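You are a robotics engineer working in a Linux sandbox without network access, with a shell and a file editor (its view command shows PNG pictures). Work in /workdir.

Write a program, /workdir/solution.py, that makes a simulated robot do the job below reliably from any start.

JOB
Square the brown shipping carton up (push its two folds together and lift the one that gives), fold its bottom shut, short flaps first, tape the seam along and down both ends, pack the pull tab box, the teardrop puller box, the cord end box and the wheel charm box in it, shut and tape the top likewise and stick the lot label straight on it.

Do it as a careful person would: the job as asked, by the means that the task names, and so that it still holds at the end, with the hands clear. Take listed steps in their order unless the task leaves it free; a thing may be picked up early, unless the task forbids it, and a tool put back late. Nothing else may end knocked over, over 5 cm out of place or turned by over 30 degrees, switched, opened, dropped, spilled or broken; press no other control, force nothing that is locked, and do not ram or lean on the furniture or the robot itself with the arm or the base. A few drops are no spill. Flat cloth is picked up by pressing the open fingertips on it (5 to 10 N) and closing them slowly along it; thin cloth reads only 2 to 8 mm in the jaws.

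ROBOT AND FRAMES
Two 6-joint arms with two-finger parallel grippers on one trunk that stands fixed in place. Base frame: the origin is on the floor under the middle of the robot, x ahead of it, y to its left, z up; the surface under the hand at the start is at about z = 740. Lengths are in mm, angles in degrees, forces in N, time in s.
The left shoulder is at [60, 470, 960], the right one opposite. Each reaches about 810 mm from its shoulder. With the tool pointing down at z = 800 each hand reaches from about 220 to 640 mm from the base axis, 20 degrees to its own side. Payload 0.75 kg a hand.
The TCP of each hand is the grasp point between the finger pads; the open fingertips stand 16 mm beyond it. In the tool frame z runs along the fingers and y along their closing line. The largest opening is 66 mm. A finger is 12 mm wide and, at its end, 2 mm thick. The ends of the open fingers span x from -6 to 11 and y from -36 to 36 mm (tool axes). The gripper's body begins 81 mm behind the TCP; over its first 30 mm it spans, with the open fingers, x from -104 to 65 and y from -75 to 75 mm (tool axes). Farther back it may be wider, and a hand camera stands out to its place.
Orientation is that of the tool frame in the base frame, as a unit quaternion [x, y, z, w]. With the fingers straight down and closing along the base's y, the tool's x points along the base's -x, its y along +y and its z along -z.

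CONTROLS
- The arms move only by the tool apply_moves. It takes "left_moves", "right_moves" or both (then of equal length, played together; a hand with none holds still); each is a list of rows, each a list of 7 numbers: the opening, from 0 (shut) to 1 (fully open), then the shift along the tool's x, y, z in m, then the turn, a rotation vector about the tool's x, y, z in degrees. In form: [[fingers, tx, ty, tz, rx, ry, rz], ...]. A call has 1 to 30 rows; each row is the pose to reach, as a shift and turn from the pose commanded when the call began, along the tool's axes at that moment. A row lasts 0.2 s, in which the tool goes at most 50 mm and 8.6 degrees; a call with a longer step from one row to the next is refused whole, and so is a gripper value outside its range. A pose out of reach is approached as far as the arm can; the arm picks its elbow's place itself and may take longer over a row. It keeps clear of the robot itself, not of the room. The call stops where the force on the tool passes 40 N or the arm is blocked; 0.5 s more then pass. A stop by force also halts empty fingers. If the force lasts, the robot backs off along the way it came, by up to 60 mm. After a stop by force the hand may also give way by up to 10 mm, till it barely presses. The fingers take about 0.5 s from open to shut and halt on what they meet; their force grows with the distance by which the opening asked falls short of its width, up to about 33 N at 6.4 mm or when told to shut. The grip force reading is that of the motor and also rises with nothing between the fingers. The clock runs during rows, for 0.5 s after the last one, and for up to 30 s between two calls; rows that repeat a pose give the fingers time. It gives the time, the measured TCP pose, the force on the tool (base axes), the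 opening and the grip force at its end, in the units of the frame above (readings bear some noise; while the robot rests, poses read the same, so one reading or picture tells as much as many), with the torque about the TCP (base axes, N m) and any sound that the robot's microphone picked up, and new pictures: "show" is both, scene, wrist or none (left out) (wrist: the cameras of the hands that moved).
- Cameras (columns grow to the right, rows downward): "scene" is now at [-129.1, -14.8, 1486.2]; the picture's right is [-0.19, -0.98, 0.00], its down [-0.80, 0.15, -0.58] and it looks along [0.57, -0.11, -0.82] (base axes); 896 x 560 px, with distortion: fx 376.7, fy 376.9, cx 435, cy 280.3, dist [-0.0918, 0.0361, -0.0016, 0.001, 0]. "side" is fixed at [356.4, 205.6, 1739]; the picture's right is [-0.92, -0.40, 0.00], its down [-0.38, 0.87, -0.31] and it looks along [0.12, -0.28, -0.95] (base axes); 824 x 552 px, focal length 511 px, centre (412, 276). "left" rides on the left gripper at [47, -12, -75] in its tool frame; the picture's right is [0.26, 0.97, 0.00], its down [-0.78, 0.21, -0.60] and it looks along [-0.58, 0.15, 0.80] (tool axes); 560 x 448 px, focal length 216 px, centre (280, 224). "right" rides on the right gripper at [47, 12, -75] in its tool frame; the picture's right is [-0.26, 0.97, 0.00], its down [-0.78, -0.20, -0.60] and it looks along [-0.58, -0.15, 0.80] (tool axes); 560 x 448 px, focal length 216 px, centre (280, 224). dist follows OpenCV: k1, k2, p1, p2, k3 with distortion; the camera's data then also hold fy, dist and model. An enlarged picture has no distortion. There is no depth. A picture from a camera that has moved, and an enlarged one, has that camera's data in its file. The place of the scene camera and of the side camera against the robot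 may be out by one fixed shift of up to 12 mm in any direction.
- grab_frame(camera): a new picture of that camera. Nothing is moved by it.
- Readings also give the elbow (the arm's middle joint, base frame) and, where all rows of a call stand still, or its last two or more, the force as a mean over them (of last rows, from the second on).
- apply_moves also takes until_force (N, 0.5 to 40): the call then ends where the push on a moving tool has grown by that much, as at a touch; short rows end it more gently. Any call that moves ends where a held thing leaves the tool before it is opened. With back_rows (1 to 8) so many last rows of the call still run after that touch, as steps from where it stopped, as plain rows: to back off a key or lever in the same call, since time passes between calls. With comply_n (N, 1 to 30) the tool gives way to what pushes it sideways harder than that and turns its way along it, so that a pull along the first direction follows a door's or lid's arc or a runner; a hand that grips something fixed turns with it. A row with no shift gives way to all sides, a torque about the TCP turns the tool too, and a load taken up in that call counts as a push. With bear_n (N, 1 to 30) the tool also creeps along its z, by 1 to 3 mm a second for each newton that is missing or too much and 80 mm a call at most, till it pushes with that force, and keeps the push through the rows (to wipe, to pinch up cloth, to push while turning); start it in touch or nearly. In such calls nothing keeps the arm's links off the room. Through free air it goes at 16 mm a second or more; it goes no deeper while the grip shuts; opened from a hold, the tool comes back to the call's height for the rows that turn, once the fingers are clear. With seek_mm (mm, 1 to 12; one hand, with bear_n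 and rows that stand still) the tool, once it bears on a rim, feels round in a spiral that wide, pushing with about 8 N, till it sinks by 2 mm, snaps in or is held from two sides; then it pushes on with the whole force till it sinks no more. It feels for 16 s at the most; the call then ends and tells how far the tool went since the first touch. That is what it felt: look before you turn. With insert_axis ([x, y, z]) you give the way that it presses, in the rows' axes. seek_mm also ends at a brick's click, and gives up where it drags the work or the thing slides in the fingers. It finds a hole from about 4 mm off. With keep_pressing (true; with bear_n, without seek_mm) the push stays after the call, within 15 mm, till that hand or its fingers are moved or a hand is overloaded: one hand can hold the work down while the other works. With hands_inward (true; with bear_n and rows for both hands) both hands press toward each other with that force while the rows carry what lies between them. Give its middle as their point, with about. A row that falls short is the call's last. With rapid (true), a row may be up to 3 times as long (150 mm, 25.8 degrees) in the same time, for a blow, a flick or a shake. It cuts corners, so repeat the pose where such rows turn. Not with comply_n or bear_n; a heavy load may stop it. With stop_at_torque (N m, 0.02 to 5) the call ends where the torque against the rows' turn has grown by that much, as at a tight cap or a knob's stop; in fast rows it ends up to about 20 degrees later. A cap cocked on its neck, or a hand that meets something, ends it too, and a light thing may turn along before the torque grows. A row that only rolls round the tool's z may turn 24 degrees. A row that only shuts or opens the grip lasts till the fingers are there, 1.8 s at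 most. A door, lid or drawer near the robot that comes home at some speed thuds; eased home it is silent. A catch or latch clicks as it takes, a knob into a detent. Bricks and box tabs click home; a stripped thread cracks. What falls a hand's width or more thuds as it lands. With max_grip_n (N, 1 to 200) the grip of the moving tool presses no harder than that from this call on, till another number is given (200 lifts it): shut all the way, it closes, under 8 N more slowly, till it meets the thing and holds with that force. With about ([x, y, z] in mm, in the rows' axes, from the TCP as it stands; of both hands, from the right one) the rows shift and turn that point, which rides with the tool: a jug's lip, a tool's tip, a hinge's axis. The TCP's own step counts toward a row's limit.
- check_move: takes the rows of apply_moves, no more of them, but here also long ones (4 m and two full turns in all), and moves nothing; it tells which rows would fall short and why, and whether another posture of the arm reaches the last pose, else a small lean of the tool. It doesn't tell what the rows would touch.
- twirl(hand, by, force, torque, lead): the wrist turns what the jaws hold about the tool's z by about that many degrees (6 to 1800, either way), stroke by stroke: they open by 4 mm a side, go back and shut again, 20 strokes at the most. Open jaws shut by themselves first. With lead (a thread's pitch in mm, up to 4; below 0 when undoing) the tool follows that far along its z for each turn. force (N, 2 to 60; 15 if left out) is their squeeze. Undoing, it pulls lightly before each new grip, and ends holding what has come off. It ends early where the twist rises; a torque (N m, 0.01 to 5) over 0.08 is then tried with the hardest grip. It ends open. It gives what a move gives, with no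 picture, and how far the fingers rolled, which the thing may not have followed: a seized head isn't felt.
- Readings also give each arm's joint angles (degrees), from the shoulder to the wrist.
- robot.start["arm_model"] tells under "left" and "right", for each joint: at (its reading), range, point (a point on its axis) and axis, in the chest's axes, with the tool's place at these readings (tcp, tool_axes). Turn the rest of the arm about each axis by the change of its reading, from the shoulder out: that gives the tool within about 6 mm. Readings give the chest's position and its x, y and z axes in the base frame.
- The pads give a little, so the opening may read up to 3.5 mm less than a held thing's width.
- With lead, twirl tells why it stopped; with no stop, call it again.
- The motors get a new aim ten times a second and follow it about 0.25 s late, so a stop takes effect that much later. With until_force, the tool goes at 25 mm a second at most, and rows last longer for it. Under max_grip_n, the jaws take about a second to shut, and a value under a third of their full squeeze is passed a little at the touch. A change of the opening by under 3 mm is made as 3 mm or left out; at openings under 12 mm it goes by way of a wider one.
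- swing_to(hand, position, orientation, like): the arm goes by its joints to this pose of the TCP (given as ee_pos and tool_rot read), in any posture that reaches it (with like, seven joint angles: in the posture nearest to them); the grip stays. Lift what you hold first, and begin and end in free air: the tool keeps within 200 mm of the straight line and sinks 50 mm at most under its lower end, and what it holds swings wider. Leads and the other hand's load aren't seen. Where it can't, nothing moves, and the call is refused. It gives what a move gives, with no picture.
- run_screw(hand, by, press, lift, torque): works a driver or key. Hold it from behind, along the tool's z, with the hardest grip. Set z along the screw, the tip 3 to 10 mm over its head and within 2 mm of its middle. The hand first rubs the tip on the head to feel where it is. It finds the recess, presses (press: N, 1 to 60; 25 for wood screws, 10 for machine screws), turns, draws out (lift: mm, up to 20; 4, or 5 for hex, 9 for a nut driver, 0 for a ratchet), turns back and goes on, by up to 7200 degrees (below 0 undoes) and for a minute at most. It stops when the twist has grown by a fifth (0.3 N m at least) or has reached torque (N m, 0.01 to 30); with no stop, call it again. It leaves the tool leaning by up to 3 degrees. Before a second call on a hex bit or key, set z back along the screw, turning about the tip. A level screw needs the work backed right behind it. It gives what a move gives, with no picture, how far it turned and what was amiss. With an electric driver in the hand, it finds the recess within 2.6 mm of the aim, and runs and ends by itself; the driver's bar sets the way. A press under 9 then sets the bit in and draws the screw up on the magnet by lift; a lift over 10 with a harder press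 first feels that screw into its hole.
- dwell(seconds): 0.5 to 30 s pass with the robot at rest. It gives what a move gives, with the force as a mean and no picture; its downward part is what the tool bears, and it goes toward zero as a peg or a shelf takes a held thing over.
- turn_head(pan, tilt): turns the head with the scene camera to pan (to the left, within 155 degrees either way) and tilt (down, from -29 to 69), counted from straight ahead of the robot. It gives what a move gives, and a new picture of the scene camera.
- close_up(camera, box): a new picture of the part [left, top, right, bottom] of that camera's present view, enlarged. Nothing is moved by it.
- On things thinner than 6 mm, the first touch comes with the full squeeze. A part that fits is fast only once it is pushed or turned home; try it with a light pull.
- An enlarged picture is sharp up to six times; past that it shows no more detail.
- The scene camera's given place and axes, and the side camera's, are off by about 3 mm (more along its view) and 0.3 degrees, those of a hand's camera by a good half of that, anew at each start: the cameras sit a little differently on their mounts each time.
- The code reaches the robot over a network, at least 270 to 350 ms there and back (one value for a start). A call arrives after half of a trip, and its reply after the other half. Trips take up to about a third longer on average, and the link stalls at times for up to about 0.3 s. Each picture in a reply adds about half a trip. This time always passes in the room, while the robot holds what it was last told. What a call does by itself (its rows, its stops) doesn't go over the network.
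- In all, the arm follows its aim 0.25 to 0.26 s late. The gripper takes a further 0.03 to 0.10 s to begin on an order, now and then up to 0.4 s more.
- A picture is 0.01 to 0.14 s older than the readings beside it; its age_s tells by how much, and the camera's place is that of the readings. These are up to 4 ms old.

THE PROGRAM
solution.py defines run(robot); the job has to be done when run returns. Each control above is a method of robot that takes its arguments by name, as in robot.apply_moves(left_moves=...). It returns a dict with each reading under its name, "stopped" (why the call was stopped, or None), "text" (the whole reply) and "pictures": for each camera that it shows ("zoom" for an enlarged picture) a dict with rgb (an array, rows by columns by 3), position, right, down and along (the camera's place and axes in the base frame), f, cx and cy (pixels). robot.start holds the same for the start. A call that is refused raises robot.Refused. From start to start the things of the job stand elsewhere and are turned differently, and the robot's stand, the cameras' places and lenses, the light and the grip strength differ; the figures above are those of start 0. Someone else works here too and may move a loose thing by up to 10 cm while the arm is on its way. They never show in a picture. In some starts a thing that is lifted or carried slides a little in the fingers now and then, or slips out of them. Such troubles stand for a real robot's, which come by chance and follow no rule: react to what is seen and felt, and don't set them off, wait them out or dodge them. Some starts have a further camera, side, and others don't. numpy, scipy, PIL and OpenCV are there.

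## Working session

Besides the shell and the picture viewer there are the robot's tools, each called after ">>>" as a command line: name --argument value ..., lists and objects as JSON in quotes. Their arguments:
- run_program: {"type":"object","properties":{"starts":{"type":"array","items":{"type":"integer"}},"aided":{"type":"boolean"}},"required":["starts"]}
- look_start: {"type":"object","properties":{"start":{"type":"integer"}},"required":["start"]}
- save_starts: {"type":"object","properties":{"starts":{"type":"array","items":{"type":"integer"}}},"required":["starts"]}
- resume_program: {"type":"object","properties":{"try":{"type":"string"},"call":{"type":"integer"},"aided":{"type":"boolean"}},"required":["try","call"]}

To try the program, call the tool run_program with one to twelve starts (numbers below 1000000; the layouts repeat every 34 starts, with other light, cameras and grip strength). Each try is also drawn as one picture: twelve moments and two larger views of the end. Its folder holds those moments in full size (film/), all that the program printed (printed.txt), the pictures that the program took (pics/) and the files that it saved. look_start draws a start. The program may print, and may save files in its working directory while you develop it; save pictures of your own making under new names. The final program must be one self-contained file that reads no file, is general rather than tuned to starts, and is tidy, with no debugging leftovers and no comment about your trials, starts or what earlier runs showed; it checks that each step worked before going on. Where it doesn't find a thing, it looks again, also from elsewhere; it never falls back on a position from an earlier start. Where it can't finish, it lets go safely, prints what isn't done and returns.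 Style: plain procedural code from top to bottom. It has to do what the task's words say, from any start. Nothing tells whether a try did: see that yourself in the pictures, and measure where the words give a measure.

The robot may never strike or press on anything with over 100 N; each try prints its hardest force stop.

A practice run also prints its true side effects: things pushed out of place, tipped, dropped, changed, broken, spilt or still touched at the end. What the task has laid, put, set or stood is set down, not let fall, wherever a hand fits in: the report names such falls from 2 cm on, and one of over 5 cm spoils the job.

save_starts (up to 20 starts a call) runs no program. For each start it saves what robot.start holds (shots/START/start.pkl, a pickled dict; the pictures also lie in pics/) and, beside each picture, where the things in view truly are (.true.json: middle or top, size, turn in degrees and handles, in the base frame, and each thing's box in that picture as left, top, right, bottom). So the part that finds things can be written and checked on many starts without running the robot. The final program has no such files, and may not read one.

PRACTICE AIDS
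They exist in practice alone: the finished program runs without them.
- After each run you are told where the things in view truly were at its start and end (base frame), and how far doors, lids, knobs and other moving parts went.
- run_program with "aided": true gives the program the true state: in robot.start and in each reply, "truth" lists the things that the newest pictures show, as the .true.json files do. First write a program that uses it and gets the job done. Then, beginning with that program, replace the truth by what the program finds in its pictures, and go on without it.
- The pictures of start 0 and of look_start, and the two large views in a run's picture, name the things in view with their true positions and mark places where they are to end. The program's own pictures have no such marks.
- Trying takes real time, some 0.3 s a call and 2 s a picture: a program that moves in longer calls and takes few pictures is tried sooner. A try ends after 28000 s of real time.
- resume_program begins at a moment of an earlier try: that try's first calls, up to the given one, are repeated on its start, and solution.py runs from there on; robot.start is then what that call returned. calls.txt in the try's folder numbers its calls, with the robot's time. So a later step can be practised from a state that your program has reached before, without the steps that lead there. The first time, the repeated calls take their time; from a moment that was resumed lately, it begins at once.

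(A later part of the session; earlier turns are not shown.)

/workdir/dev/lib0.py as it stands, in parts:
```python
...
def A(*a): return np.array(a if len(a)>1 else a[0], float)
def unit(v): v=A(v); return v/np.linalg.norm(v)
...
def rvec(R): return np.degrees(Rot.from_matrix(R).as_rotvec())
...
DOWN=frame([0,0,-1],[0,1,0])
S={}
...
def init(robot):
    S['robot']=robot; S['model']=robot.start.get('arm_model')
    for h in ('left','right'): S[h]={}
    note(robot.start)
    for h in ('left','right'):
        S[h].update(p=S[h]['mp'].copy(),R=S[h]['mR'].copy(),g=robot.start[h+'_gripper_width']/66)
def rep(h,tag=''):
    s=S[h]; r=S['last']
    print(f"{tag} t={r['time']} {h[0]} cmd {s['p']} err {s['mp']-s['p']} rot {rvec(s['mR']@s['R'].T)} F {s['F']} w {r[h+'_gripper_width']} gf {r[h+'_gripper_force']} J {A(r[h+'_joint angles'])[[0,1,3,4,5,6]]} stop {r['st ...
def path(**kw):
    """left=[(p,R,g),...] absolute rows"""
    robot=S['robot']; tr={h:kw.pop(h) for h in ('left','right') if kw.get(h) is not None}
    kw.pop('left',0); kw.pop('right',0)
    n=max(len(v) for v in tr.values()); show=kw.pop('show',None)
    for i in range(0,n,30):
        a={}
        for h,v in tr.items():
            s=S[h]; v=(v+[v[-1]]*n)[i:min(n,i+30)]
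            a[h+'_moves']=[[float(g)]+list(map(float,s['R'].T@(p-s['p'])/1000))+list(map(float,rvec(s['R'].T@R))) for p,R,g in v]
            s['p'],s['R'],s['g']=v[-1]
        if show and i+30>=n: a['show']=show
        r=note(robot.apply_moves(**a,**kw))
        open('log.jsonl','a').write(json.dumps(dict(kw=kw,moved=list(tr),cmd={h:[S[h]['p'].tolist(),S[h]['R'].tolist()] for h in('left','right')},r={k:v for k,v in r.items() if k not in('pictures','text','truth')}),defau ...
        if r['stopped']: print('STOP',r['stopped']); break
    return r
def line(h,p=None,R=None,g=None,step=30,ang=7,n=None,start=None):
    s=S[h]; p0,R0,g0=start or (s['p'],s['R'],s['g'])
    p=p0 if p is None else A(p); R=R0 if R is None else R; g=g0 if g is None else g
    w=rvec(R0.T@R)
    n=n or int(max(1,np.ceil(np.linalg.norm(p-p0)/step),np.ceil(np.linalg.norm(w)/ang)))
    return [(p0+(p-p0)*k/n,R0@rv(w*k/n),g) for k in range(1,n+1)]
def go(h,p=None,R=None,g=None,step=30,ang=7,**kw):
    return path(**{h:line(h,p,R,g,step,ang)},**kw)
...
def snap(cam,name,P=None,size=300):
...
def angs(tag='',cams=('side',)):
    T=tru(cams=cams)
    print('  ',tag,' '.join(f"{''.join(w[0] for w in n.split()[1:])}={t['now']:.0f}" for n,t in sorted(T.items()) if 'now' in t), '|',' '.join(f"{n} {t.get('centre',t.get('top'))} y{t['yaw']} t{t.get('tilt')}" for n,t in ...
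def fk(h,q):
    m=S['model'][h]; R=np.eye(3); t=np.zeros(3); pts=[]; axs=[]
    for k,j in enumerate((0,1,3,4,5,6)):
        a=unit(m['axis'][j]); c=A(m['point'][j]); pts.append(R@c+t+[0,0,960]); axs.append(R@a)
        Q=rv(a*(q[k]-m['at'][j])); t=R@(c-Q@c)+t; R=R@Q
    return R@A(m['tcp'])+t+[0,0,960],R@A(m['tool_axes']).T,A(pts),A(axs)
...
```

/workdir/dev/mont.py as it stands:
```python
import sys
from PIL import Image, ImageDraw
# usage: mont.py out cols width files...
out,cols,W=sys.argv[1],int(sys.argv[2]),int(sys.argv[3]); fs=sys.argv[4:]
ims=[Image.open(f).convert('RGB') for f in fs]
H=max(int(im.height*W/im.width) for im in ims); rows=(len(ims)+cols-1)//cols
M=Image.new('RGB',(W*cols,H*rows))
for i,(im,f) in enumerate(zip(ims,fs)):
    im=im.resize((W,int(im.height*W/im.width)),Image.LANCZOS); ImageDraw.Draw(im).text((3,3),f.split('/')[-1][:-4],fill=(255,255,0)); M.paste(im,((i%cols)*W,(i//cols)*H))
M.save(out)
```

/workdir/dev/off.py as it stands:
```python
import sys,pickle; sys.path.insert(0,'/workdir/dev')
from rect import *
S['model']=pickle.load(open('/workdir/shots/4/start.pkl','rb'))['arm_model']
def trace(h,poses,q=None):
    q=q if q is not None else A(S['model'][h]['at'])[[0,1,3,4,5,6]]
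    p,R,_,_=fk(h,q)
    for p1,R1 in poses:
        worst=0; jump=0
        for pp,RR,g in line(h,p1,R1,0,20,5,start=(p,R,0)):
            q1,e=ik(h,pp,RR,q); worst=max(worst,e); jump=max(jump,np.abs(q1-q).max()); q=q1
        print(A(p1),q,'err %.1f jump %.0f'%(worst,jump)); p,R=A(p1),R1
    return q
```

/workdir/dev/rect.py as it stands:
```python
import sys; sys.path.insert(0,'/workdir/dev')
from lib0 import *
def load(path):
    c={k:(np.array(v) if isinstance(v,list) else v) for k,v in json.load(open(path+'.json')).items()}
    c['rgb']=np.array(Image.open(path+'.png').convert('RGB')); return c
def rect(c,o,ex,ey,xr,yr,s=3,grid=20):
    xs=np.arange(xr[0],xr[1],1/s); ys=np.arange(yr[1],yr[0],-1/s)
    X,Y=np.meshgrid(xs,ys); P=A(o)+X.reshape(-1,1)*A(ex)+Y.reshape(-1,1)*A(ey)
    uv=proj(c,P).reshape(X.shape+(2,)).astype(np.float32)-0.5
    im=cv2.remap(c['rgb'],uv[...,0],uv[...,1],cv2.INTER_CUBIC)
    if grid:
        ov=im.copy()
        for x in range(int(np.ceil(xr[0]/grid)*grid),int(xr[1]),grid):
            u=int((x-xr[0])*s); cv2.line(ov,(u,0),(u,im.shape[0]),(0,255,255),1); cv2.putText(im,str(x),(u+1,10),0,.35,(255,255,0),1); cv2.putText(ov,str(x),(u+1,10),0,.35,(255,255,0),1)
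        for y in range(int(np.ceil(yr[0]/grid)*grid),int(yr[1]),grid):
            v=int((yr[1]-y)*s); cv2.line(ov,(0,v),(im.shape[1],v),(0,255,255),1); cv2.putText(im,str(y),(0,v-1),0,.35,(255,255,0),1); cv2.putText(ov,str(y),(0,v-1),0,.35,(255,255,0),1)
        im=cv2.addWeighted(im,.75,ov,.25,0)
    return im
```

View /workdir/v/a.png

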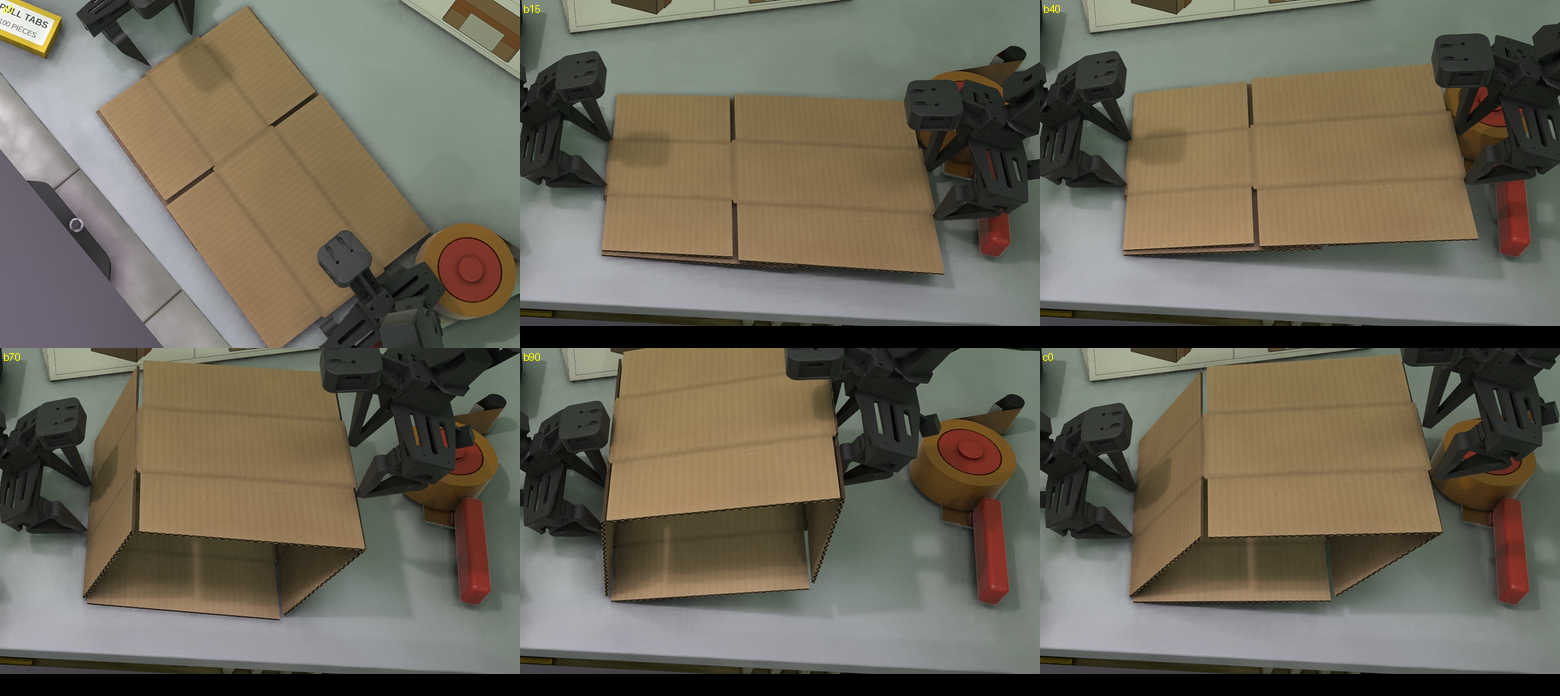

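```bash
cd /workdir
cat > dev/fitk.py <<'E'
import sys; sys.path.insert(0,'/workdir/dev')
from off import *
np.set_printoptions(precision=2)
run=sys.argv[1]; st=int(run.split('start')[1].strip('/'))%34
S['model']=pickle.load(open(f'/workdir/shots/{st}/start.pkl','rb'))['arm_model']
D=[];T=[]
for l in open(run+'/log.jsonl'):
    e=json.loads(l); r=e['r']
    for h in ('left','right'):
        q=A(r[h+'_joint angles'])[[0,1,3,4,5,6]]
        mp=A(r[h+'_ee_pos']); mR=Rot.from_quat(r[h+'_tool_rot']).as_matrix()
        p,R,pts,axs=fk(h,q)
        cp,cR=A(e['cmd'][h][0]),A(e['cmd'][h][1])
        J=np.vstack([np.cross(axs,p-pts).T/1000,axs.T])
        dq=np.linalg.solve(J,np.r_[(cp-mp)/1000,np.radians(rvec(cR@mR.T))])
        tau=-J.T@np.r_[r[h+'_wrist_force'],r[h+'_torque']]
        print(h[0],'fk',p-mp,'dq',np.degrees(dq),'tau',tau); D.append(dq);T.append(tau)
D=A(D);T=A(T); k=(D*T).sum(0)/(D*D).sum(0); print('Kp',k,'res',(T-D*k).std(0))
E
python3 dev/fitk.py runs/008_start27 | tail -17
```

```text
l fk [-0.04 -0.13  0.13] dq [ 0.16  1.48  0.08  0.52 -1.12 -2.25] tau [-0.68  7.83 -1.78  0.35 -4.13 -0.2 ]
r fk [-0.2  -0.04  0.24] dq [ 0.15  1.29 -0.01 -1.54 -1.64  0.46] tau [ 0.89  7.54 -0.32  0.43 -2.88 -0.03]
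l fk [-0.51 -0.27  0.03] dq [ 0.93  0.9   0.12  0.46 -0.82 -1.11] tau [ 0.15  4.9  -1.49  0.24 -2.81 -0.15]
r fk [-0.03  0.06  0.3 ] dq [ 2.18  0.47 -0.28 -1.17 -1.18  2.01] tau [ 2.74  3.82 -2.17  1.2  -2.13 -0.02]
l fk [-0.18  0.54 -0.77] dq [ 1.13  0.88  0.13  0.45 -0.72 -1.12] tau [ 0.99  4.52 -1.56  0.29 -2.59 -0.17]
r fk [-0.39  0.11  0.04] dq [ 4.1   0.66 -0.6  -0.33 -1.45  3.1 ] tau [ 4.79  4.16 -4.62  2.3  -2.92  0.06]
l fk [-0.14  0.27 -0.3 ] dq [ 1.15  0.84  0.2   0.53 -0.82 -1.4 ] tau [ 1.69  5.2  -1.31  0.26 -2.42 -0.2 ]
r fk [ 0.19 -0.1  -0.15] dq [ 2.74 -1.27 -0.29 -1.01  0.12  0.87] tau [ 3.44 -2.62 -1.76  1.17  0.97 -0.19]
l fk [ 0.14 -0.05  0.09] dq [ 1.13  0.88  0.17  0.6  -0.72 -1.44] tau [ 1.79  5.49 -1.05  0.18 -2.3  -0.22]
r fk [ 0.01 -0.14  0.09] dq [ 5.03 -0.84 -0.41  0.45  0.01  2.76] tau [ 5.87 -1.75 -2.13  2.72  0.33  0.13]
l fk [0.45 0.12 0.12] dq [ 1.21  0.86  0.25  0.36 -0.26 -1.14] tau [ 0.53  3.72 -0.69  0.21 -1.83  0.01]
r fk [-0.07 -0.25  0.12] dq [ 1.1   0.22 -0.53 -0.92  0.04  1.29] tau [ 1.04  0.14 -1.51  0.54 -0.75 -0.  ]
l fk [-0.46 -0.14 -0.04] dq [ 0.67  0.78  0.38  0.24 -0.17 -1.39] tau [-0.74  4.25  0.23 -0.19 -1.79 -0.04]
r fk [-0.16 -0.06 -0.35] dq [ 0.52  0.38 -0.47 -0.85 -0.07  0.67] tau [ 0.25 -0.52 -3.16  0.44 -1.6  -0.01]
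l fk [ 0.45  0.43 -0.44] dq [ 0.15  0.77  0.43  0.28 -0.03 -1.45] tau [-0.3   4.25  0.83 -0.35 -1.35 -0.07]
r fk [ 0.06  0.17 -0.34] dq [ 0.26 -1.05  0.13 -0.98  0.17  0.74] tau [ 0.78 -0.49  3.02 -0.03  2.41  0.03]
Kp [ 65.83 261.52 242.91  -6.42 141.52   2.37] res [0.68 1.32 1.16 0.72 1.09 0.08]
```

```bash
cd /workdir
cat >> dev/lib0.py <<'E'
import builtins,os
def print(*a):
    if 'robot' in S: builtins.print(*a,file=open('out.txt','a'))
    else: builtins.print(*a)
def tip(p,R,y=0): return A(p)-16*R[:,2]-2.5*R[:,0]-y*R[:,1]
def mtip(h,y=0): s=S[h]; return s['mp']+s['mR']@A(2.5,y,16)
def fix(n=2,**tg):
    for i in range(n):
        a={}
        for h,(p,R) in tg.items():
            s=S[h]; a[h]=line(h,s['p']+A(p)-s['mp'],R@s['mR'].T@s['R'],n=2)
        path(**a)
E
cat > dev/e4.py <<'E'
def run(robot):
    init(robot)
    c=A(413,-130,0); C=Z(-5)   # x: away, y: left
    W=lambda x,y,z: c+C@A(x,y,z)
    RL=C@X(-48)@Z(-90)@DOWN; RR=C@X(30)@DOWN
    path(left=line('left',tip(W(0,125,800),RL),RL,n=25),right=line('right',tip(W(0,-272,800),RR,-33),RR,n=25))
    L,R=tip(W(0,122,750),RL),tip(W(0,-272,748),RR,-33)
    path(left=line('left',L,RL,n=4),right=line('right',R,RR,n=4)); fix(1,left=(L,RL),right=(R,RR)); rep('left'); rep('right')
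    for i in range(4):
        path(left=line('left',S['left']['p']-[0,0,1.5],n=2),right=line('right',S['right']['p']-[0,0,2.5],n=2)); rep('left'); rep('right')
    go('left',S['left']['p']+C@A(0,-16,0),step=4); rep('left')
    p0=S['right']['p']+[0,0,1]
    for d in (15,25,35,45,55):
        go('right',p0+C@A(0,d,max(0,d-25)*.3),step=3); rep('right',d); angs()
    snap('scene','a0',W(0,-75,790),600)
    def notch(a):
        t=min(30,(180-a)/2*.8); R=C@X(t)@DOWN; a=np.radians(a)
        return tip(W(0,-112-150*np.cos(a),742+150*np.sin(a))+C@A(0,33*np.cos(np.radians(t))*2-2-max(0,(a-1.57))*20,0),R,33),R
    def sweep(a0,a1): path(right=[notch(a)+(1,) for a in np.linspace(a0,a1,12)]); rep('right',a1); angs()
    go('right',*notch(40),step=5); angs()
    sweep(40,70); sweep(70,90); snap('scene','a1',W(0,-75,790),600)
    go('left',S['left']['p']+C@A(0,90,120)); angs()
    for a in (120,135,150):
        sweep(90,a); snap('scene',f'b{a}',W(0,-75,790),600)
        sweep(a,90)
        go('right',S['right']['p']+C@A(0,-60,40),step=10); angs('rel')
        go('right',*notch(80),step=10); angs()
    go('right',S['right']['p']+C@A(0,-60,60),step=10); angs('rel')
    robot.dwell(seconds=20); angs('20s')
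E
cat dev/lib0.py dev/e4.py > solution.py
```

```text
(no output)
```

>>> run_program --starts '[27]' --aided true

```text
start 27: the program ran to its end; ended at 108 s after 64 calls; force stops 1, the hardest at 46 N; side effects: none; picture: runs/009_start27/film.png
truly, at the start (base frame, mm): brown shipping carton middle [413.0, -130.0, 742.0], turned -95.0 degrees; pull tab box middle [299.0, 132.0, 757.0], turned -64.0 degrees; brown shipping carton inside top [373.0, -127.0, 818.0], turned -95.0 degrees; teardrop puller box middle [299.0, 277.0, 757.0], turned -96.0 degrees; cord end box middle [458.0, 186.0, 757.0], turned 2.0 degrees; wheel charm box middle [462.0, 280.0, 757.0], turned -137.0 degrees; lot label middle [594.0, 174.0, 815.0], turned -93.0 degrees; brown shipping carton left bottom flap middle [336.0, -89.0, 748.0], turned to 0.0 degrees (shut 90.0, open 0.0); brown shipping carton front bottom flap middle [329.0, -124.0, 742.0], turned to 0.0 degrees (shut 90.0, open 0.0); brown shipping carton left wall middle [416.0, -95.0, 748.0], turned to 2.0 degrees (shut 90.0, open 0.0); brown shipping carton left top flap middle [495.0, -102.0, 748.0], turned to 0.0 degrees (shut 90.0, open 0.0); brown shipping carton back bottom flap middle [318.0, -273.0, 751.0], turned to 0.0 degrees (shut 90.0, open 0.0); brown shipping carton front top flap middle [496.0, -137.0, 742.0], turned to 0.0 degrees (shut 90.0, open 0.0); label feeder middle [620.0, 172.0, 777.0], turned -93.0 degrees; brown shipping carton back wall middle [401.0, -280.0, 751.0], turned to 178.0 degrees (shut 90.0, open 0.0)
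truly, at the end (base frame, mm): brown shipping carton middle [446.0, -7.0, 742.0], turned -92.0 degrees; pull tab box middle [297.0, 139.0, 757.0], turned -60.0 degrees; brown shipping carton inside top [406.0, -6.0, 819.0], turned -92.0 degrees; teardrop puller box middle [299.0, 277.0, 757.0], turned -96.0 degrees; cord end box middle [458.0, 186.0, 757.0], turned 2.0 degrees; wheel charm box middle [462.0, 280.0, 757.0], turned -137.0 degrees; lot label middle [594.0, 174.0, 815.0], turned -93.0 degrees; brown shipping carton left wall middle [447.0, 28.0, 748.0], turned to 2.0 degrees (shut 90.0, open 0.0); brown shipping carton left bottom flap middle [367.0, 30.0, 748.0], turned to 0.2 degrees (shut 90.0, open 0.0); brown shipping carton left top flap middle [527.0, 26.0, 748.0], turned to 0.1 degrees (shut 90.0, open 0.0); brown shipping carton front bottom flap middle [362.0, -5.0, 742.0], turned to -0.0 degrees (shut 90.0, open 0.0); brown shipping carton front top flap middle [530.0, -9.0, 742.0], turned to -0.0 degrees (shut 90.0, open 0.0); label feeder middle [620.0, 172.0, 777.0], turned -93.0 degrees; red tape gun middle [467.0, -456.0, 769.0], turned -5.0 degrees; brown shipping carton right wall middle [441.0, -192.0, 744.0], turned to 2.0 degrees (shut 90.0, open 0.0); brown shipping carton right bottom flap middle [361.0, -190.0, 744.0], turned to -0.1 degrees (shut 90.0, open 0.0)
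truly, parts that move: brown shipping carton left bottom flap turns from 90 (shut) to 0 (open) degrees: 0 at the start, 0 to 0.2 on the way, 0.2 at the end; brown shipping carton front bottom flap turns from 90 (shut) to 0 (open) degrees: 0 at the start, -0.6 to 0 on the way, -0 at the end; brown shipping carton left wall turns from 90 (shut) to 0 (open) degrees: 2 at the start, 2 to 2 on the way, 2 at the end; brown shipping carton left top flap turns from 90 (shut) to 0 (open) degrees: 0 at the start, 0 to 0.1 on the way, 0.1 at the end; brown shipping carton back bottom flap turns from 90 (shut) to 0 (open) degrees: 0 at the start, 0 to 0.4 on the way, 0.4 at the end; brown shipping carton front top flap turns from 90 (shut) to 0 (open) degrees: 0 at the start, 0 to 0 on the way, -0 at the end; brown shipping carton back wall turns from 90 (shut) to 0 (open) degrees: 178 at the start, 178 to 178 on the way, 178 at the end; brown shipping carton back top flap turns from 90 (shut) to 0 (open) degrees: 0 at the start, 0 to 0.3 on the way, 0.3 at the end
```

```bash
cd /workdir; d=$(ls -d runs/* | tail -1); cut -c1-150 $d/out.txt | sed 's/ w 66.*//; s/C inside.*//'; python3 dev/mont.py v/a.png 3 520 $d/a?.png $d/b*.png
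```

```text
 t=8.7 l cmd [423.9   0.6 760.3] err [2.2 1.3 4.5] rot [0.4 0.1 0. ] F [-7.8  8.3  8.8]
 t=8.7 r cmd [ 391.9 -386.5  774. ] err [1.3 8.1 3.3] rot [ 1.4 -0.3  0.2] F [0.6 0.5 3.9] w 65.8 gf 0.2 J [ -1.5  23.8 126.4  51.4  40.  -40. ] stop 
 t=9.9 l cmd [423.9   0.6 758.8] err [3.3 0.2 6.2] rot [-0.2 -0.2 -0. ] F [-4.   7.1  9.6]
 t=9.9 r cmd [ 391.9 -386.5  771.5] err [0.3 7.4 3.7] rot [1.3 0.1 0.1] F [-4.4  0.  10.3] w 65.4 gf 0.1 J [ -1.6  24.1 126.4  51.2  40.  -39.9] stop 
 t=11.1 l cmd [423.9   0.6 757.3] err [ 3.6 -0.   7.6] rot [-0.1 -0.2  0.2] F [-5.   6.8  8.7]
 t=11.1 r cmd [ 391.9 -386.5  769. ] err [0.7 6.9 6.1] rot [ 1.4  0.2 -0.3] F [-3.3 -0.9 15.6] w 65.0 gf 0.0 J [ -1.7  24.2 126.5  51.5  40.  -39.8] s
 t=12.3 l cmd [423.9   0.6 755.8] err [ 3.5 -0.   8.9] rot [-0.2 -0.   0.3] F [-8.1  9.7 11.9]
 t=12.3 r cmd [ 391.9 -386.5  766.5] err [1.5 6.1 8.5] rot [ 1.8  0.3 -0.9] F [-7.8 -2.6 25.4] w 64.4 gf 0.1 J [ -2.   24.3 126.5  52.   40.  -39.8] s
 t=13.5 l cmd [423.9   0.6 754.3] err [ 3.6 -0.1 10.3] rot [-0.4  0.   0.5] F [-10.5  12.9  15.1]
 t=13.5 r cmd [ 391.9 -386.5  764. ] err [ 1.8  5.8 10.9] rot [ 1.9  0.3 -1.4] F [-10.1  -3.1  30.7] w 64.2 gf 0.1 J [ -2.1  24.3 126.5  52.2  40.  -3
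 t=15.3 l cmd [422.6 -15.3 754.3] err [12.7  6.2 10.1] rot [-0.5 -0.   1.3] F [-7.   9.4 10.2]
STOP stopped in row 5 (right hand): the force on the tool passed its limit at 46 N (the readings are from after the stop); the commanded pose is now t
15 t=16.9 r cmd [ 393.2 -371.5  765. ] err [ 0.7 -8.6 10.5] rot [ 2.2  0.7 -2.4] F [-0.6 -1.1  6.5] w 65.2 gf 0.0 J [ -2.1  24.3 126.5  52.6  40.  -38
    bbf=0 btf=0 bw=178 fbf=0 ftf=0 lbf=0 ltf=0 lw=2 | C [414.0, -132.0, 742.0] y-95.0 t0 
25 t=19.0 r cmd [ 394.  -361.6  765. ] err [  0.7 -18.8  10.6] rot [ 2.1  1.1 -3.6] F [-4.1 -8.8 13.4] w 65.8 gf 0.0 J [ -2.   24.2 126.6  52.8  39.7 
    bbf=0 btf=0 bw=178 fbf=0 ftf=0 lbf=0 ltf=0 lw=2 | C [414.0, -132.0, 742.0] y-94.0 t0 
35 t=21.0 r cmd [ 394.9 -351.6  768. ] err [ -1.3 -14.9   7.7] rot [ 1.8  1.  -2.4] F [-3.4 -3.5 -1.3]
    bbf=0 btf=0 bw=178 fbf=0 ftf=0 lbf=0 ltf=0 lw=2 | C [414.0, -132.0, 742.0] y-94.0 t0 
45 t=23.1 r cmd [ 395.8 -341.6  771. ] err [  0.6 -24.1   4.9] rot [ 1.5  1.  -3.4] F [-3.  -8.5 -5.1]
    bbf=0 btf=0 bw=178 fbf=0 ftf=0 lbf=0 ltf=0 lw=2 | C [415.0, -131.0, 742.0] y-94.0 t0 
55 t=25.1 r cmd [ 396.6 -331.7  774. ] err [  1.1 -27.3   2.7] rot [ 1.2  1.3 -3.7] F [ -1.1 -10.3  -8.3]
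    bbf=0 btf=0 bw=178 fbf=0 ftf=0 lbf=0 ltf=0 lw=2 | C [421.0, -125.0, 742.0] y-95.0 t0 
    bbf=0 btf=0 bw=178 fbf=0 ftf=0 lbf=0 ltf=0 lw=2 rbf=-0 | C [421.0, -124.0, 761.0] y-95.0 t10 
70 t=33.9 r cmd [ 402.9 -274.4  880.3] err [  1.4 -17.8   4.9] rot [ 1.2  1.3 -2. ] F [-0.5 -1.1 -5.3]
    bbf=0 btf=0 bw=178 fbf=0 ftf=0 lbf=0 ltf=0 lw=2 rbf=-0 | C [425.0, -116.0, 789.0] y-93.0 t25 
90 t=37.6 r cmd [ 407.3 -223.3  889.4] err [ 20.8 -46.   16. ] rot [ 0.9 -1.1 -3.8] F [ -7.3 -18.7   8.6]
    bbf=0 btf=0 bw=178 fbf=0 ftf=-0 lbf=0 ltf=0 lw=2 rbf=-0 | C [431.0, -109.0, 798.0] y-90.0 t31 
    bbf=0 btf=0 bw=178 fbf=0 ftf=-0 lbf=0 ltf=0 lw=2 rbf=-0 | C [430.0, -51.0, 789.0] y-93.0 t26 
120 t=44.8 r cmd [ 413.2 -156.   873.1] err [  8.9 -19.7  15.3] rot [ 1.6  0.4 -2.2] F [-8.  -5.6 -0.9]
    bbf=0 btf=0 bw=178 fbf=-1 ftf=-0 lbf=0 ltf=0 lw=2 rbf=-0 | C [446.0, 5.0, 791.0] y-91.0 t26 
90 t=49.8 r cmd [ 407.3 -223.3  889.4] err [  6.6 -14.4   7.9] rot [ 1.  1. -2.] F [10.5  3.8 -4.7]
    bbf=0 bw=178 fbf=-0 ftf=-0 lbf=0 ltf=0 lw=2 rbf=-0 rw=2 | C [446.0, -7.0, 742.0] y-92.0 t0 
   rel bw=178 fbf=-0 ftf=-0 lbf=0 ltf=0 lw=2 rbf=-0 rw=2 | C [446.0, -7.0, 742.0] y-92.0 t0 
    bbf=0 bw=178 fbf=-0 ftf=-0 lbf=0 ltf=0 lw=2 rbf=-0 rw=2 | C [446.0, -7.0, 742.0] y-92.0 t0 
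135 t=58.9 r cmd [ 415.7 -127.4  853.1] err [  8.6 -16.7  15.3] rot [ 1.5  0.4 -1.9] F [-9.3 -6.3  1.2]
    bbf=0 btf=0 bw=178 fbf=-0 lbf=0 ltf=0 lw=2 rbf=-0 rw=2 | C [446.0, -7.0, 742.0] y-92.0 t0 
90 t=63.8 r cmd [ 407.3 -223.3  889.4] err [  7.  -14.1   7.3] rot [ 1.2  1.  -2.1] F [10.8  4.5 -4.3]
    bbf=0 btf=0 bw=178 fbf=-0 ftf=-0 lbf=0 ltf=0 lw=2 rbf=-0 | C [446.0, -7.0, 742.0] y-92.0 t0 
   rel bbf=0 bw=178 fbf=-0 ftf=-0 lbf=0 ltf=0 lw=2 rbf=-0 | C [446.0, -7.0, 742.0] y-92.0 t0 
    bbf=0 btf=0 bw=178 fbf=-0 ftf=-0 lbf=0 ltf=0 lw=2 rbf=-0 | C [446.0, -7.0, 742.0] y-92.0 t0 
150 t=72.7 r cmd [ 417.6 -106.4  825.8] err [  8.8 -16.3  16.3] rot [ 1.6  0.5 -2. ] F [-8.3 -7.3  1.5]
    bbf=0 btf=0 bw=178 fbf=-0 ftf=-0 lbf=0 ltf=0 lw=2 rbf=-0 | C [446.0, -7.0, 742.0] y-92.0 t0 
90 t=77.7 r cmd [ 407.3 -223.3  889.4] err [  7.3 -14.4   7.7] rot [ 1.1  1.2 -2. ] F [10.   5.4 -4.5]
    bbf=0 btf=0 bw=178 fbf=-0 ftf=-0 lbf=0 ltf=0 lw=2 rbf=-0 | C [446.0, -7.0, 742.0] y-92.0 t0 
   rel bbf=0 bw=178 fbf=-0 ftf=-0 lbf=0 ltf=0 lw=2 rbf=-0 | C [446.0, -7.0, 742.0] y-92.0 t0 
    bbf=0 btf=0 bw=178 fbf=-0 ftf=-0 lbf=0 ltf=0 lw=2 rbf=-0 | C [446.0, -7.0, 742.0] y-92.0 t0 
   rel bw=178 fbf=-0 ftf=-0 lbf=0 ltf=0 lw=2 rbf=-0 | C [446.0, -7.0, 742.0] y-92.0 t0 
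   20s bw=178 fbf=-0 ftf=-0 lbf=0 ltf=0 lw=2 rbf=-0 | C [446.0, -7.0, 742.0] y-92.0 t0 
```

View /workdir/v/a.png

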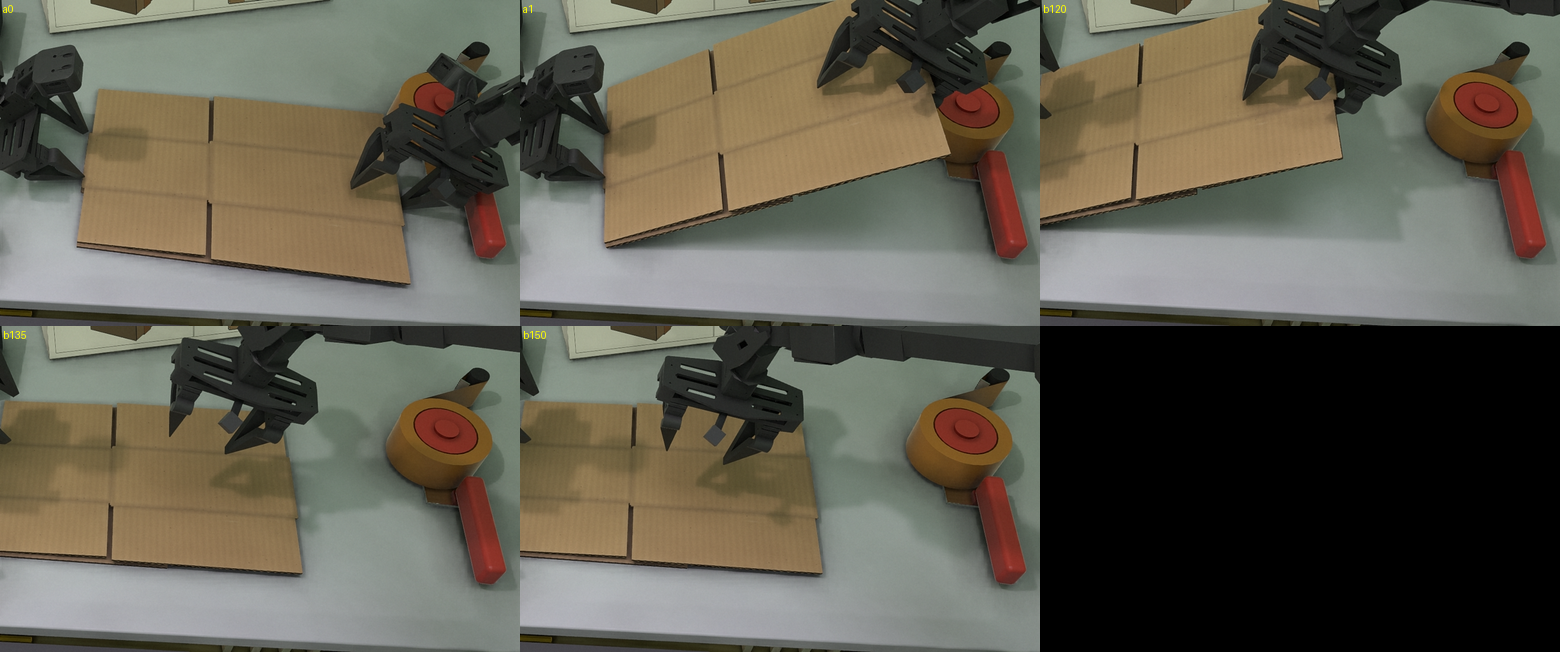

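```bash
cd /workdir; d=$(ls -d runs/* | tail -1); grep STOP $d/out.txt
python3 - <<'E'
s=open('/workdir/dev/lib0.py').read()
s=s.replace("        if r['stopped']: print('STOP',r['stopped']); break\n","        if r['stopped']:\n            print('STOP',r['stopped'])\n            for h in tr: S[h]['p'],S[h]['R']=S[h]['mp'].copy(),S[h]['mR'].copy()\n            break\n")
s=s.replace(""" w {r[h+'_gripper_width']} gf {r[h+'_gripper_force']} J {A(r[h+'_joint angles'])[[0,1,3,4,5,6]]} stop {r['stopped']}")""",""" w {r[h+'_gripper_width']}"+(f" J {A(r[h+'_joint angles'])[[0,1,3,4,5,6]]}" if J else ''))""").replace("def rep(h,tag=''):","def rep(h,tag='',J=0):")
s=s.replace("""if 'now' in t), '|'""","""if 'now' in t and (abs(t['now'])>1.5 and 'back wall' not in n)), '|'""").replace("if n in('C','C inside')))","if n in('C',)))")
open('/workdir/dev/lib0.py','w').write(s)
E
cat > dev/e4.py <<'E'
def run(robot):
    init(robot)
    c=A(413,-130,0); C=Z(-5)   # x: away, y: left
    W=lambda x,y,z: c+C@A(x,y,z)
    RL=C@X(-40)@Z(-90)@DOWN; RR=C@X(16)@DOWN
    path(left=line('left',tip(W(0,125,800),RL),RL,n=25),right=line('right',tip(W(0,-280,800),RR,-33),RR,n=25))
    L,R=tip(W(0,122,765),RL),tip(W(0,-280,765),RR,-33)
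    path(left=line('left',L,RL,n=4),right=line('right',R,RR,n=4))
    for h in('left','right'):
        r=go(h,S[h]['p']-[0,0,35],step=2,until_force=4); rep(h,'touch'); print(mtip(h,0 if h=='left' else -33))
        go(h,S[h]['p']+[0,0,1]); rep(h,'up')
    go('left',S['left']['p']+C@A(0,-16,0),step=4); rep('left')
    go('right',S['right']['p']+C@A(0,35,0),step=4); rep('right'); angs()
    snap('scene','a0',W(0,-75,790),600)
    go('right',S['right']['p']+C@A(0,22,95),step=6); rep('right'); angs()
    snap('scene','a1',W(0,-75,790),600)
    for d in range(8):
        go('right',S['right']['p']+C@A(0,8,-1),step=2); rep('right',d); rep('left'); angs()
        if S['truth']['C left wall']['now']>20: break
    snap('scene','a2',W(0,-75,790),600)
E
cat dev/lib0.py dev/e4.py > solution.py
```

```text
STOP stopped in row 5 (right hand): the force on the tool passed its limit at 46 N (the readings are from after the stop); the commanded pose is now the measured one
```

>>> run_program --starts '[27]' --aided true

```text
start 27: the program ran to its end; ended at 43 s after 33 calls; force stops 0; side effects: none; picture: runs/010_start27/film.png
truly, at the start (base frame, mm): brown shipping carton middle [413.0, -130.0, 742.0], turned -95.0 degrees; pull tab box middle [299.0, 132.0, 757.0], turned -64.0 degrees; brown shipping carton inside top [373.0, -127.0, 818.0], turned -95.0 degrees; teardrop puller box middle [299.0, 277.0, 757.0], turned -96.0 degrees; cord end box middle [458.0, 186.0, 757.0], turned 2.0 degrees; wheel charm box middle [462.0, 280.0, 757.0], turned -137.0 degrees; lot label middle [594.0, 174.0, 815.0], turned -93.0 degrees; brown shipping carton left bottom flap middle [336.0, -89.0, 748.0], turned to 0.0 degrees (shut 90.0, open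 0.0); brown shipping carton front bottom flap middle [329.0, -124.0, 742.0], turned to 0.0 degrees (shut 90.0, open 0.0); brown shipping carton left wall middle [416.0, -95.0, 748.0], turned to 2.0 degrees (shut 90.0, open 0.0); brown shipping carton left top flap middle [495.0, -102.0, 748.0], turned to 0.0 degrees (shut 90.0, open 0.0); brown shipping carton back bottom flap middle [318.0, -273.0, 751.0], turned to 0.0 degrees (shut 90.0, open 0.0); brown shipping carton front top flap middle [496.0, -137.0, 742.0], turned to 0.0 degrees (shut 90.0, open 0.0); label feeder middle [620.0, 172.0, 777.0], turned -93.0 degrees; brown shipping carton back wall middle [401.0, -280.0, 751.0], turned to 178.0 degrees (shut 90.0, open 0.0)
truly, at the end (base frame, mm): brown shipping carton middle [413.0, -130.0, 742.0], turned -95.0 degrees; pull tab box middle [299.0, 132.0, 757.0], turned -64.0 degrees; brown shipping carton inside top [373.0, -127.0, 818.0], turned -95.0 degrees; teardrop puller box middle [299.0, 277.0, 757.0], turned -96.0 degrees; cord end box middle [458.0, 186.0, 757.0], turned 2.0 degrees; wheel charm box middle [462.0, 280.0, 757.0], turned -137.0 degrees; lot label middle [594.0, 174.0, 815.0], turned -93.0 degrees; brown shipping carton left wall middle [416.0, -95.0, 748.0], turned to 2.0 degrees (shut 90.0, open 0.0); brown shipping carton left bottom flap middle [336.0, -89.0, 748.0], turned to 0.0 degrees (shut 90.0, open 0.0); brown shipping carton left top flap middle [495.0, -102.0, 748.0], turned to 0.0 degrees (shut 90.0, open 0.0); brown shipping carton back wall middle [401.0, -280.0, 751.0], turned to 178.0 degrees (shut 90.0, open 0.0); brown shipping carton front bottom flap middle [329.0, -124.0, 742.0], turned to 0.0 degrees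 (shut 90.0, open 0.0); brown shipping carton front top flap middle [496.0, -137.0, 742.0], turned to 0.0 degrees (shut 90.0, open 0.0); brown shipping carton back bottom flap middle [318.0, -273.0, 751.0], turned to 0.0 degrees (shut 90.0, open 0.0); brown shipping carton back top flap middle [485.0, -286.0, 751.0], turned to 0.0 degrees (shut 90.0, open 0.0); brown shipping carton right bottom flap middle [319.0, -308.0, 744.0], turned to -0.0 degrees (shut 90.0, open 0.0)
truly, parts that move: brown shipping carton left bottom flap turns from 90 (shut) to 0 (open) degrees: 0 at the start, 0 to 0 on the way, 0 at the end; brown shipping carton front bottom flap turns from 90 (shut) to 0 (open) degrees: 0 at the start, 0 to 0 on the way, 0 at the end; brown shipping carton left wall turns from 90 (shut) to 0 (open) degrees: 2 at the start, 2 to 2 on the way, 2 at the end; brown shipping carton left top flap turns from 90 (shut) to 0 (open) degrees: 0 at the start, 0 to 0 on the way, 0 at the end; brown shipping carton back bottom flap turns from 90 (shut) to 0 (open) degrees: 0 at the start, 0 to 0 on the way, 0 at the end; brown shipping carton front top flap turns from 90 (shut) to 0 (open) degrees: 0 at the start, 0 to 0 on the way, 0 at the end; brown shipping carton back wall turns from 90 (shut) to 0 (open) degrees: 178 at the start, 178 to 178 on the way, 178 at the end; brown shipping carton back top flap turns from 90 (shut) to 0 (open) degrees: 0 at the start, 0 to 0 on the way, 0 at the end
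```

```bash
cd /workdir; d=$(ls -d runs/* | tail -1); cat $d/out.txt; python3 dev/mont.py v/a.png 3 520 $d/a?.png
```

```text
STOP stopped in row 4 (left hand): the force on the tool changed by as much as was asked; the commanded pose now lies on the row's line, as far along as the tool got
touch t=8.9 l cmd [424.7   1.6 775.7] err [0. 0. 0.] rot [0. 0. 0.] F [-2.5  1.8 -0.8] w 66.0
[423.9  -6.6 761.8]
up t=9.8 l cmd [424.7   1.6 776.7] err [-0.2  0.2 -1.1] rot [0.1 0.1 0.1] F [-2.   2.6 -1.2] w 66.0
STOP stopped in row 4 (right hand): the force on the tool changed by as much as was asked; the commanded pose now lies on the row's line, as far along as the tool got
touch t=11.4 r cmd [ 395.1 -377.7  791.5] err [0. 0. 0.] rot [0. 0. 0.] F [-0.4  1.  -1.3] w 66.0
[ 390.4 -404.3  766.6]
up t=12.4 r cmd [ 395.1 -377.7  792.5] err [-1.   0.  -1.1] rot [0.  0.3 0.1] F [ 1.7  0.2 -4.8] w 66.0
 t=13.9 l cmd [423.3 -14.3 776.7] err [0.9 1.4 3.3] rot [-0.1 -0.4  0.1] F [-8.4  9.7  4.9] w 66.0
 t=16.5 r cmd [ 398.2 -342.8  792.5] err [-2.  -1.7  3. ] rot [ 0.   0.1 -0.1] F [-5.9 -1.7  3.2] w 66.0
    lw=2 | C [413.0, -130.0, 742.0] y-95.0 t0
 t=22.5 r cmd [ 400.1 -320.9  887.5] err [-3.2 -2.9 -6.5] rot [-0.3  1.1 -0.2] F [ 1.   0.  -7.3] w 66.0
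    lw=2 | C [413.0, -130.0, 742.0] y-95.0 t0
0 t=26.0 r cmd [ 400.8 -312.9  886.5] err [-4.  -2.9 -2.4] rot [-0.4  0.8  0. ] F [-2.5 -1.8 -2.5] w 66.0
 t=26.0 l cmd [423.3 -14.3 776.7] err [0.9 0.6 3.1] rot [-0.2 -0.3  0.1] F [-5.   4.9  3. ] w 66.0
    lw=2 | C [413.0, -130.0, 742.0] y-95.0 t0
1 t=28.3 r cmd [ 401.5 -305.   885.5] err [-3.1 -2.   0.8] rot [-0.2  0.3 -0.1] F [-7.7 -3.   0.1] w 66.0
 t=28.3 l cmd [423.3 -14.3 776.7] err [0.8 0.6 3. ] rot [-0.2 -0.3  0.1] F [-4.   3.5  2.4] w 66.0
    lw=2 | C [413.0, -130.0, 742.0] y-95.0 t0
2 t=30.5 r cmd [ 402.2 -297.   884.5] err [-2.9 -2.4  1.3] rot [-0.2  0.3 -0.1] F [-7.7 -3.8  0.9] w 66.0
 t=30.5 l cmd [423.3 -14.3 776.7] err [0.8 0.5 2.8] rot [-0.2 -0.3  0.1] F [-3.7  2.2  2.7] w 66.0
    lw=2 | C [413.0, -130.0, 742.0] y-95.0 t0
3 t=32.7 r cmd [ 402.9 -289.   883.5] err [-2.8 -2.7  0.8] rot [-0.2  0.3  0. ] F [-7.8 -3.8  1.7] w 66.0
 t=32.7 l cmd [423.3 -14.3 776.7] err [0.6 0.5 2.8] rot [-0.2 -0.3  0.1] F [-2.7  2.8  2.2] w 66.0
    lw=2 | C [413.0, -130.0, 742.0] y-95.0 t0
4 t=35.0 r cmd [ 403.6 -281.1  882.5] err [-2.7 -2.3  1.5] rot [-0.2  0.3 -0.1] F [-7.8 -3.7  0.7] w 66.0
 t=35.0 l cmd [423.3 -14.3 776.7] err [0.6 0.4 2.6] rot [-0.  -0.4 -0. ] F [-2.8  2.9  2.2] w 66.0
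    lw=2 | C [413.0, -130.0, 742.0] y-95.0 t0
5 t=37.2 r cmd [ 404.3 -273.1  881.5] err [-2.8 -2.7  0.9] rot [-0.3  0.4 -0.1] F [-8.6 -3.9  2.2] w 66.0
 t=37.2 l cmd [423.3 -14.3 776.7] err [0.5 0.4 2.5] rot [-0.  -0.4 -0. ] F [-2.7  3.4  2. ] w 66.0
    lw=2 | C [413.0, -130.0, 742.0] y-95.0 t0
6 t=39.5 r cmd [ 404.9 -265.1  880.5] err [-2.8 -3.2  1. ] rot [-0.2  0.3 -0.1] F [-6.9 -4.   1.2] w 66.0
 t=39.5 l cmd [423.3 -14.3 776.7] err [0.5 0.4 2.3] rot [-0.1 -0.3 -0.1] F [-3.6  2.6  1.3] w 66.0
    lw=2 | C [413.0, -130.0, 742.0] y-95.0 t0
7 t=41.7 r cmd [ 405.6 -257.2  879.5] err [-1.7 -2.3  0.8] rot [-0.3  0.3 -0.1] F [-7.7 -3.5  1.8] w 66.0
 t=41.7 l cmd [423.3 -14.3 776.7] err [0.6 0.2 2.1] rot [-0.1 -0.3  0. ] F [-3.9  3.2  1.4] w 66.0
    lw=2 | C [413.0, -130.0, 742.0] y-95.0 t0
```

View /workdir/v/a.png

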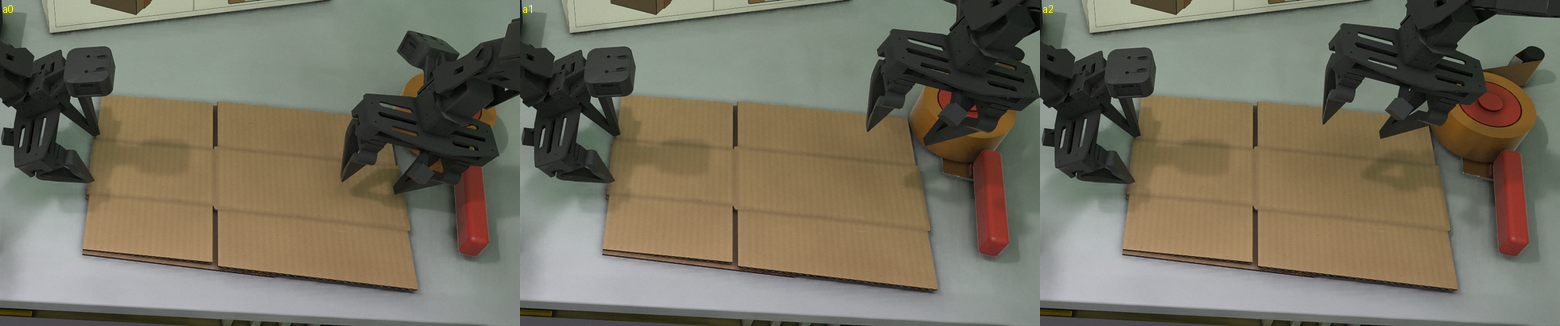

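```bash
cd /workdir
cat >> dev/lib0.py <<'E'
def touch(dirs,step=2.5,thr=3.5,n=16,back=3,v=0):
    """dirs {hand:dir}; step until lag grows"""
    lag=lambda h:(S[h]['p']-S[h]['mp'])@dirs[h]
    dirs={h:unit(d) for h,d in dirs.items()}; base={h:lag(h) for h in dirs}; todo=list(dirs)
    for i in range(n):
        path(**{h:line(h,S[h]['p']+step*dirs[h],n=1) for h in todo})
        if v: print('  lag',[(h,round(lag(h),1),S[h]['F']) for h in todo])
        todo=[h for h in todo if lag(h)<base[h]+thr]
        if not todo: break
    if back: path(**{h:line(h,S[h]['p']-(lag(h)-base[h]+back-3)*dirs[h],n=1) for h in dirs})
    return not todo
E
python3 - <<'E'
s=open('/workdir/dev/e4.py').read()
a=s.index("    for h in('left','right'):"); b=s.index("    go('left',S['left']['p']+C@A(0,-16")
s=s[:a]+"    touch({'left':[0,0,-1],'right':[0,0,-1]},v=1,back=5); rep('left'); rep('right'); print(mtip('left'),mtip('right',-33))\n"+s[b:]
open('/workdir/dev/e4.py','w').write(s)
E
cat dev/lib0.py dev/e4.py > solution.py
```

```text
(no output)
```

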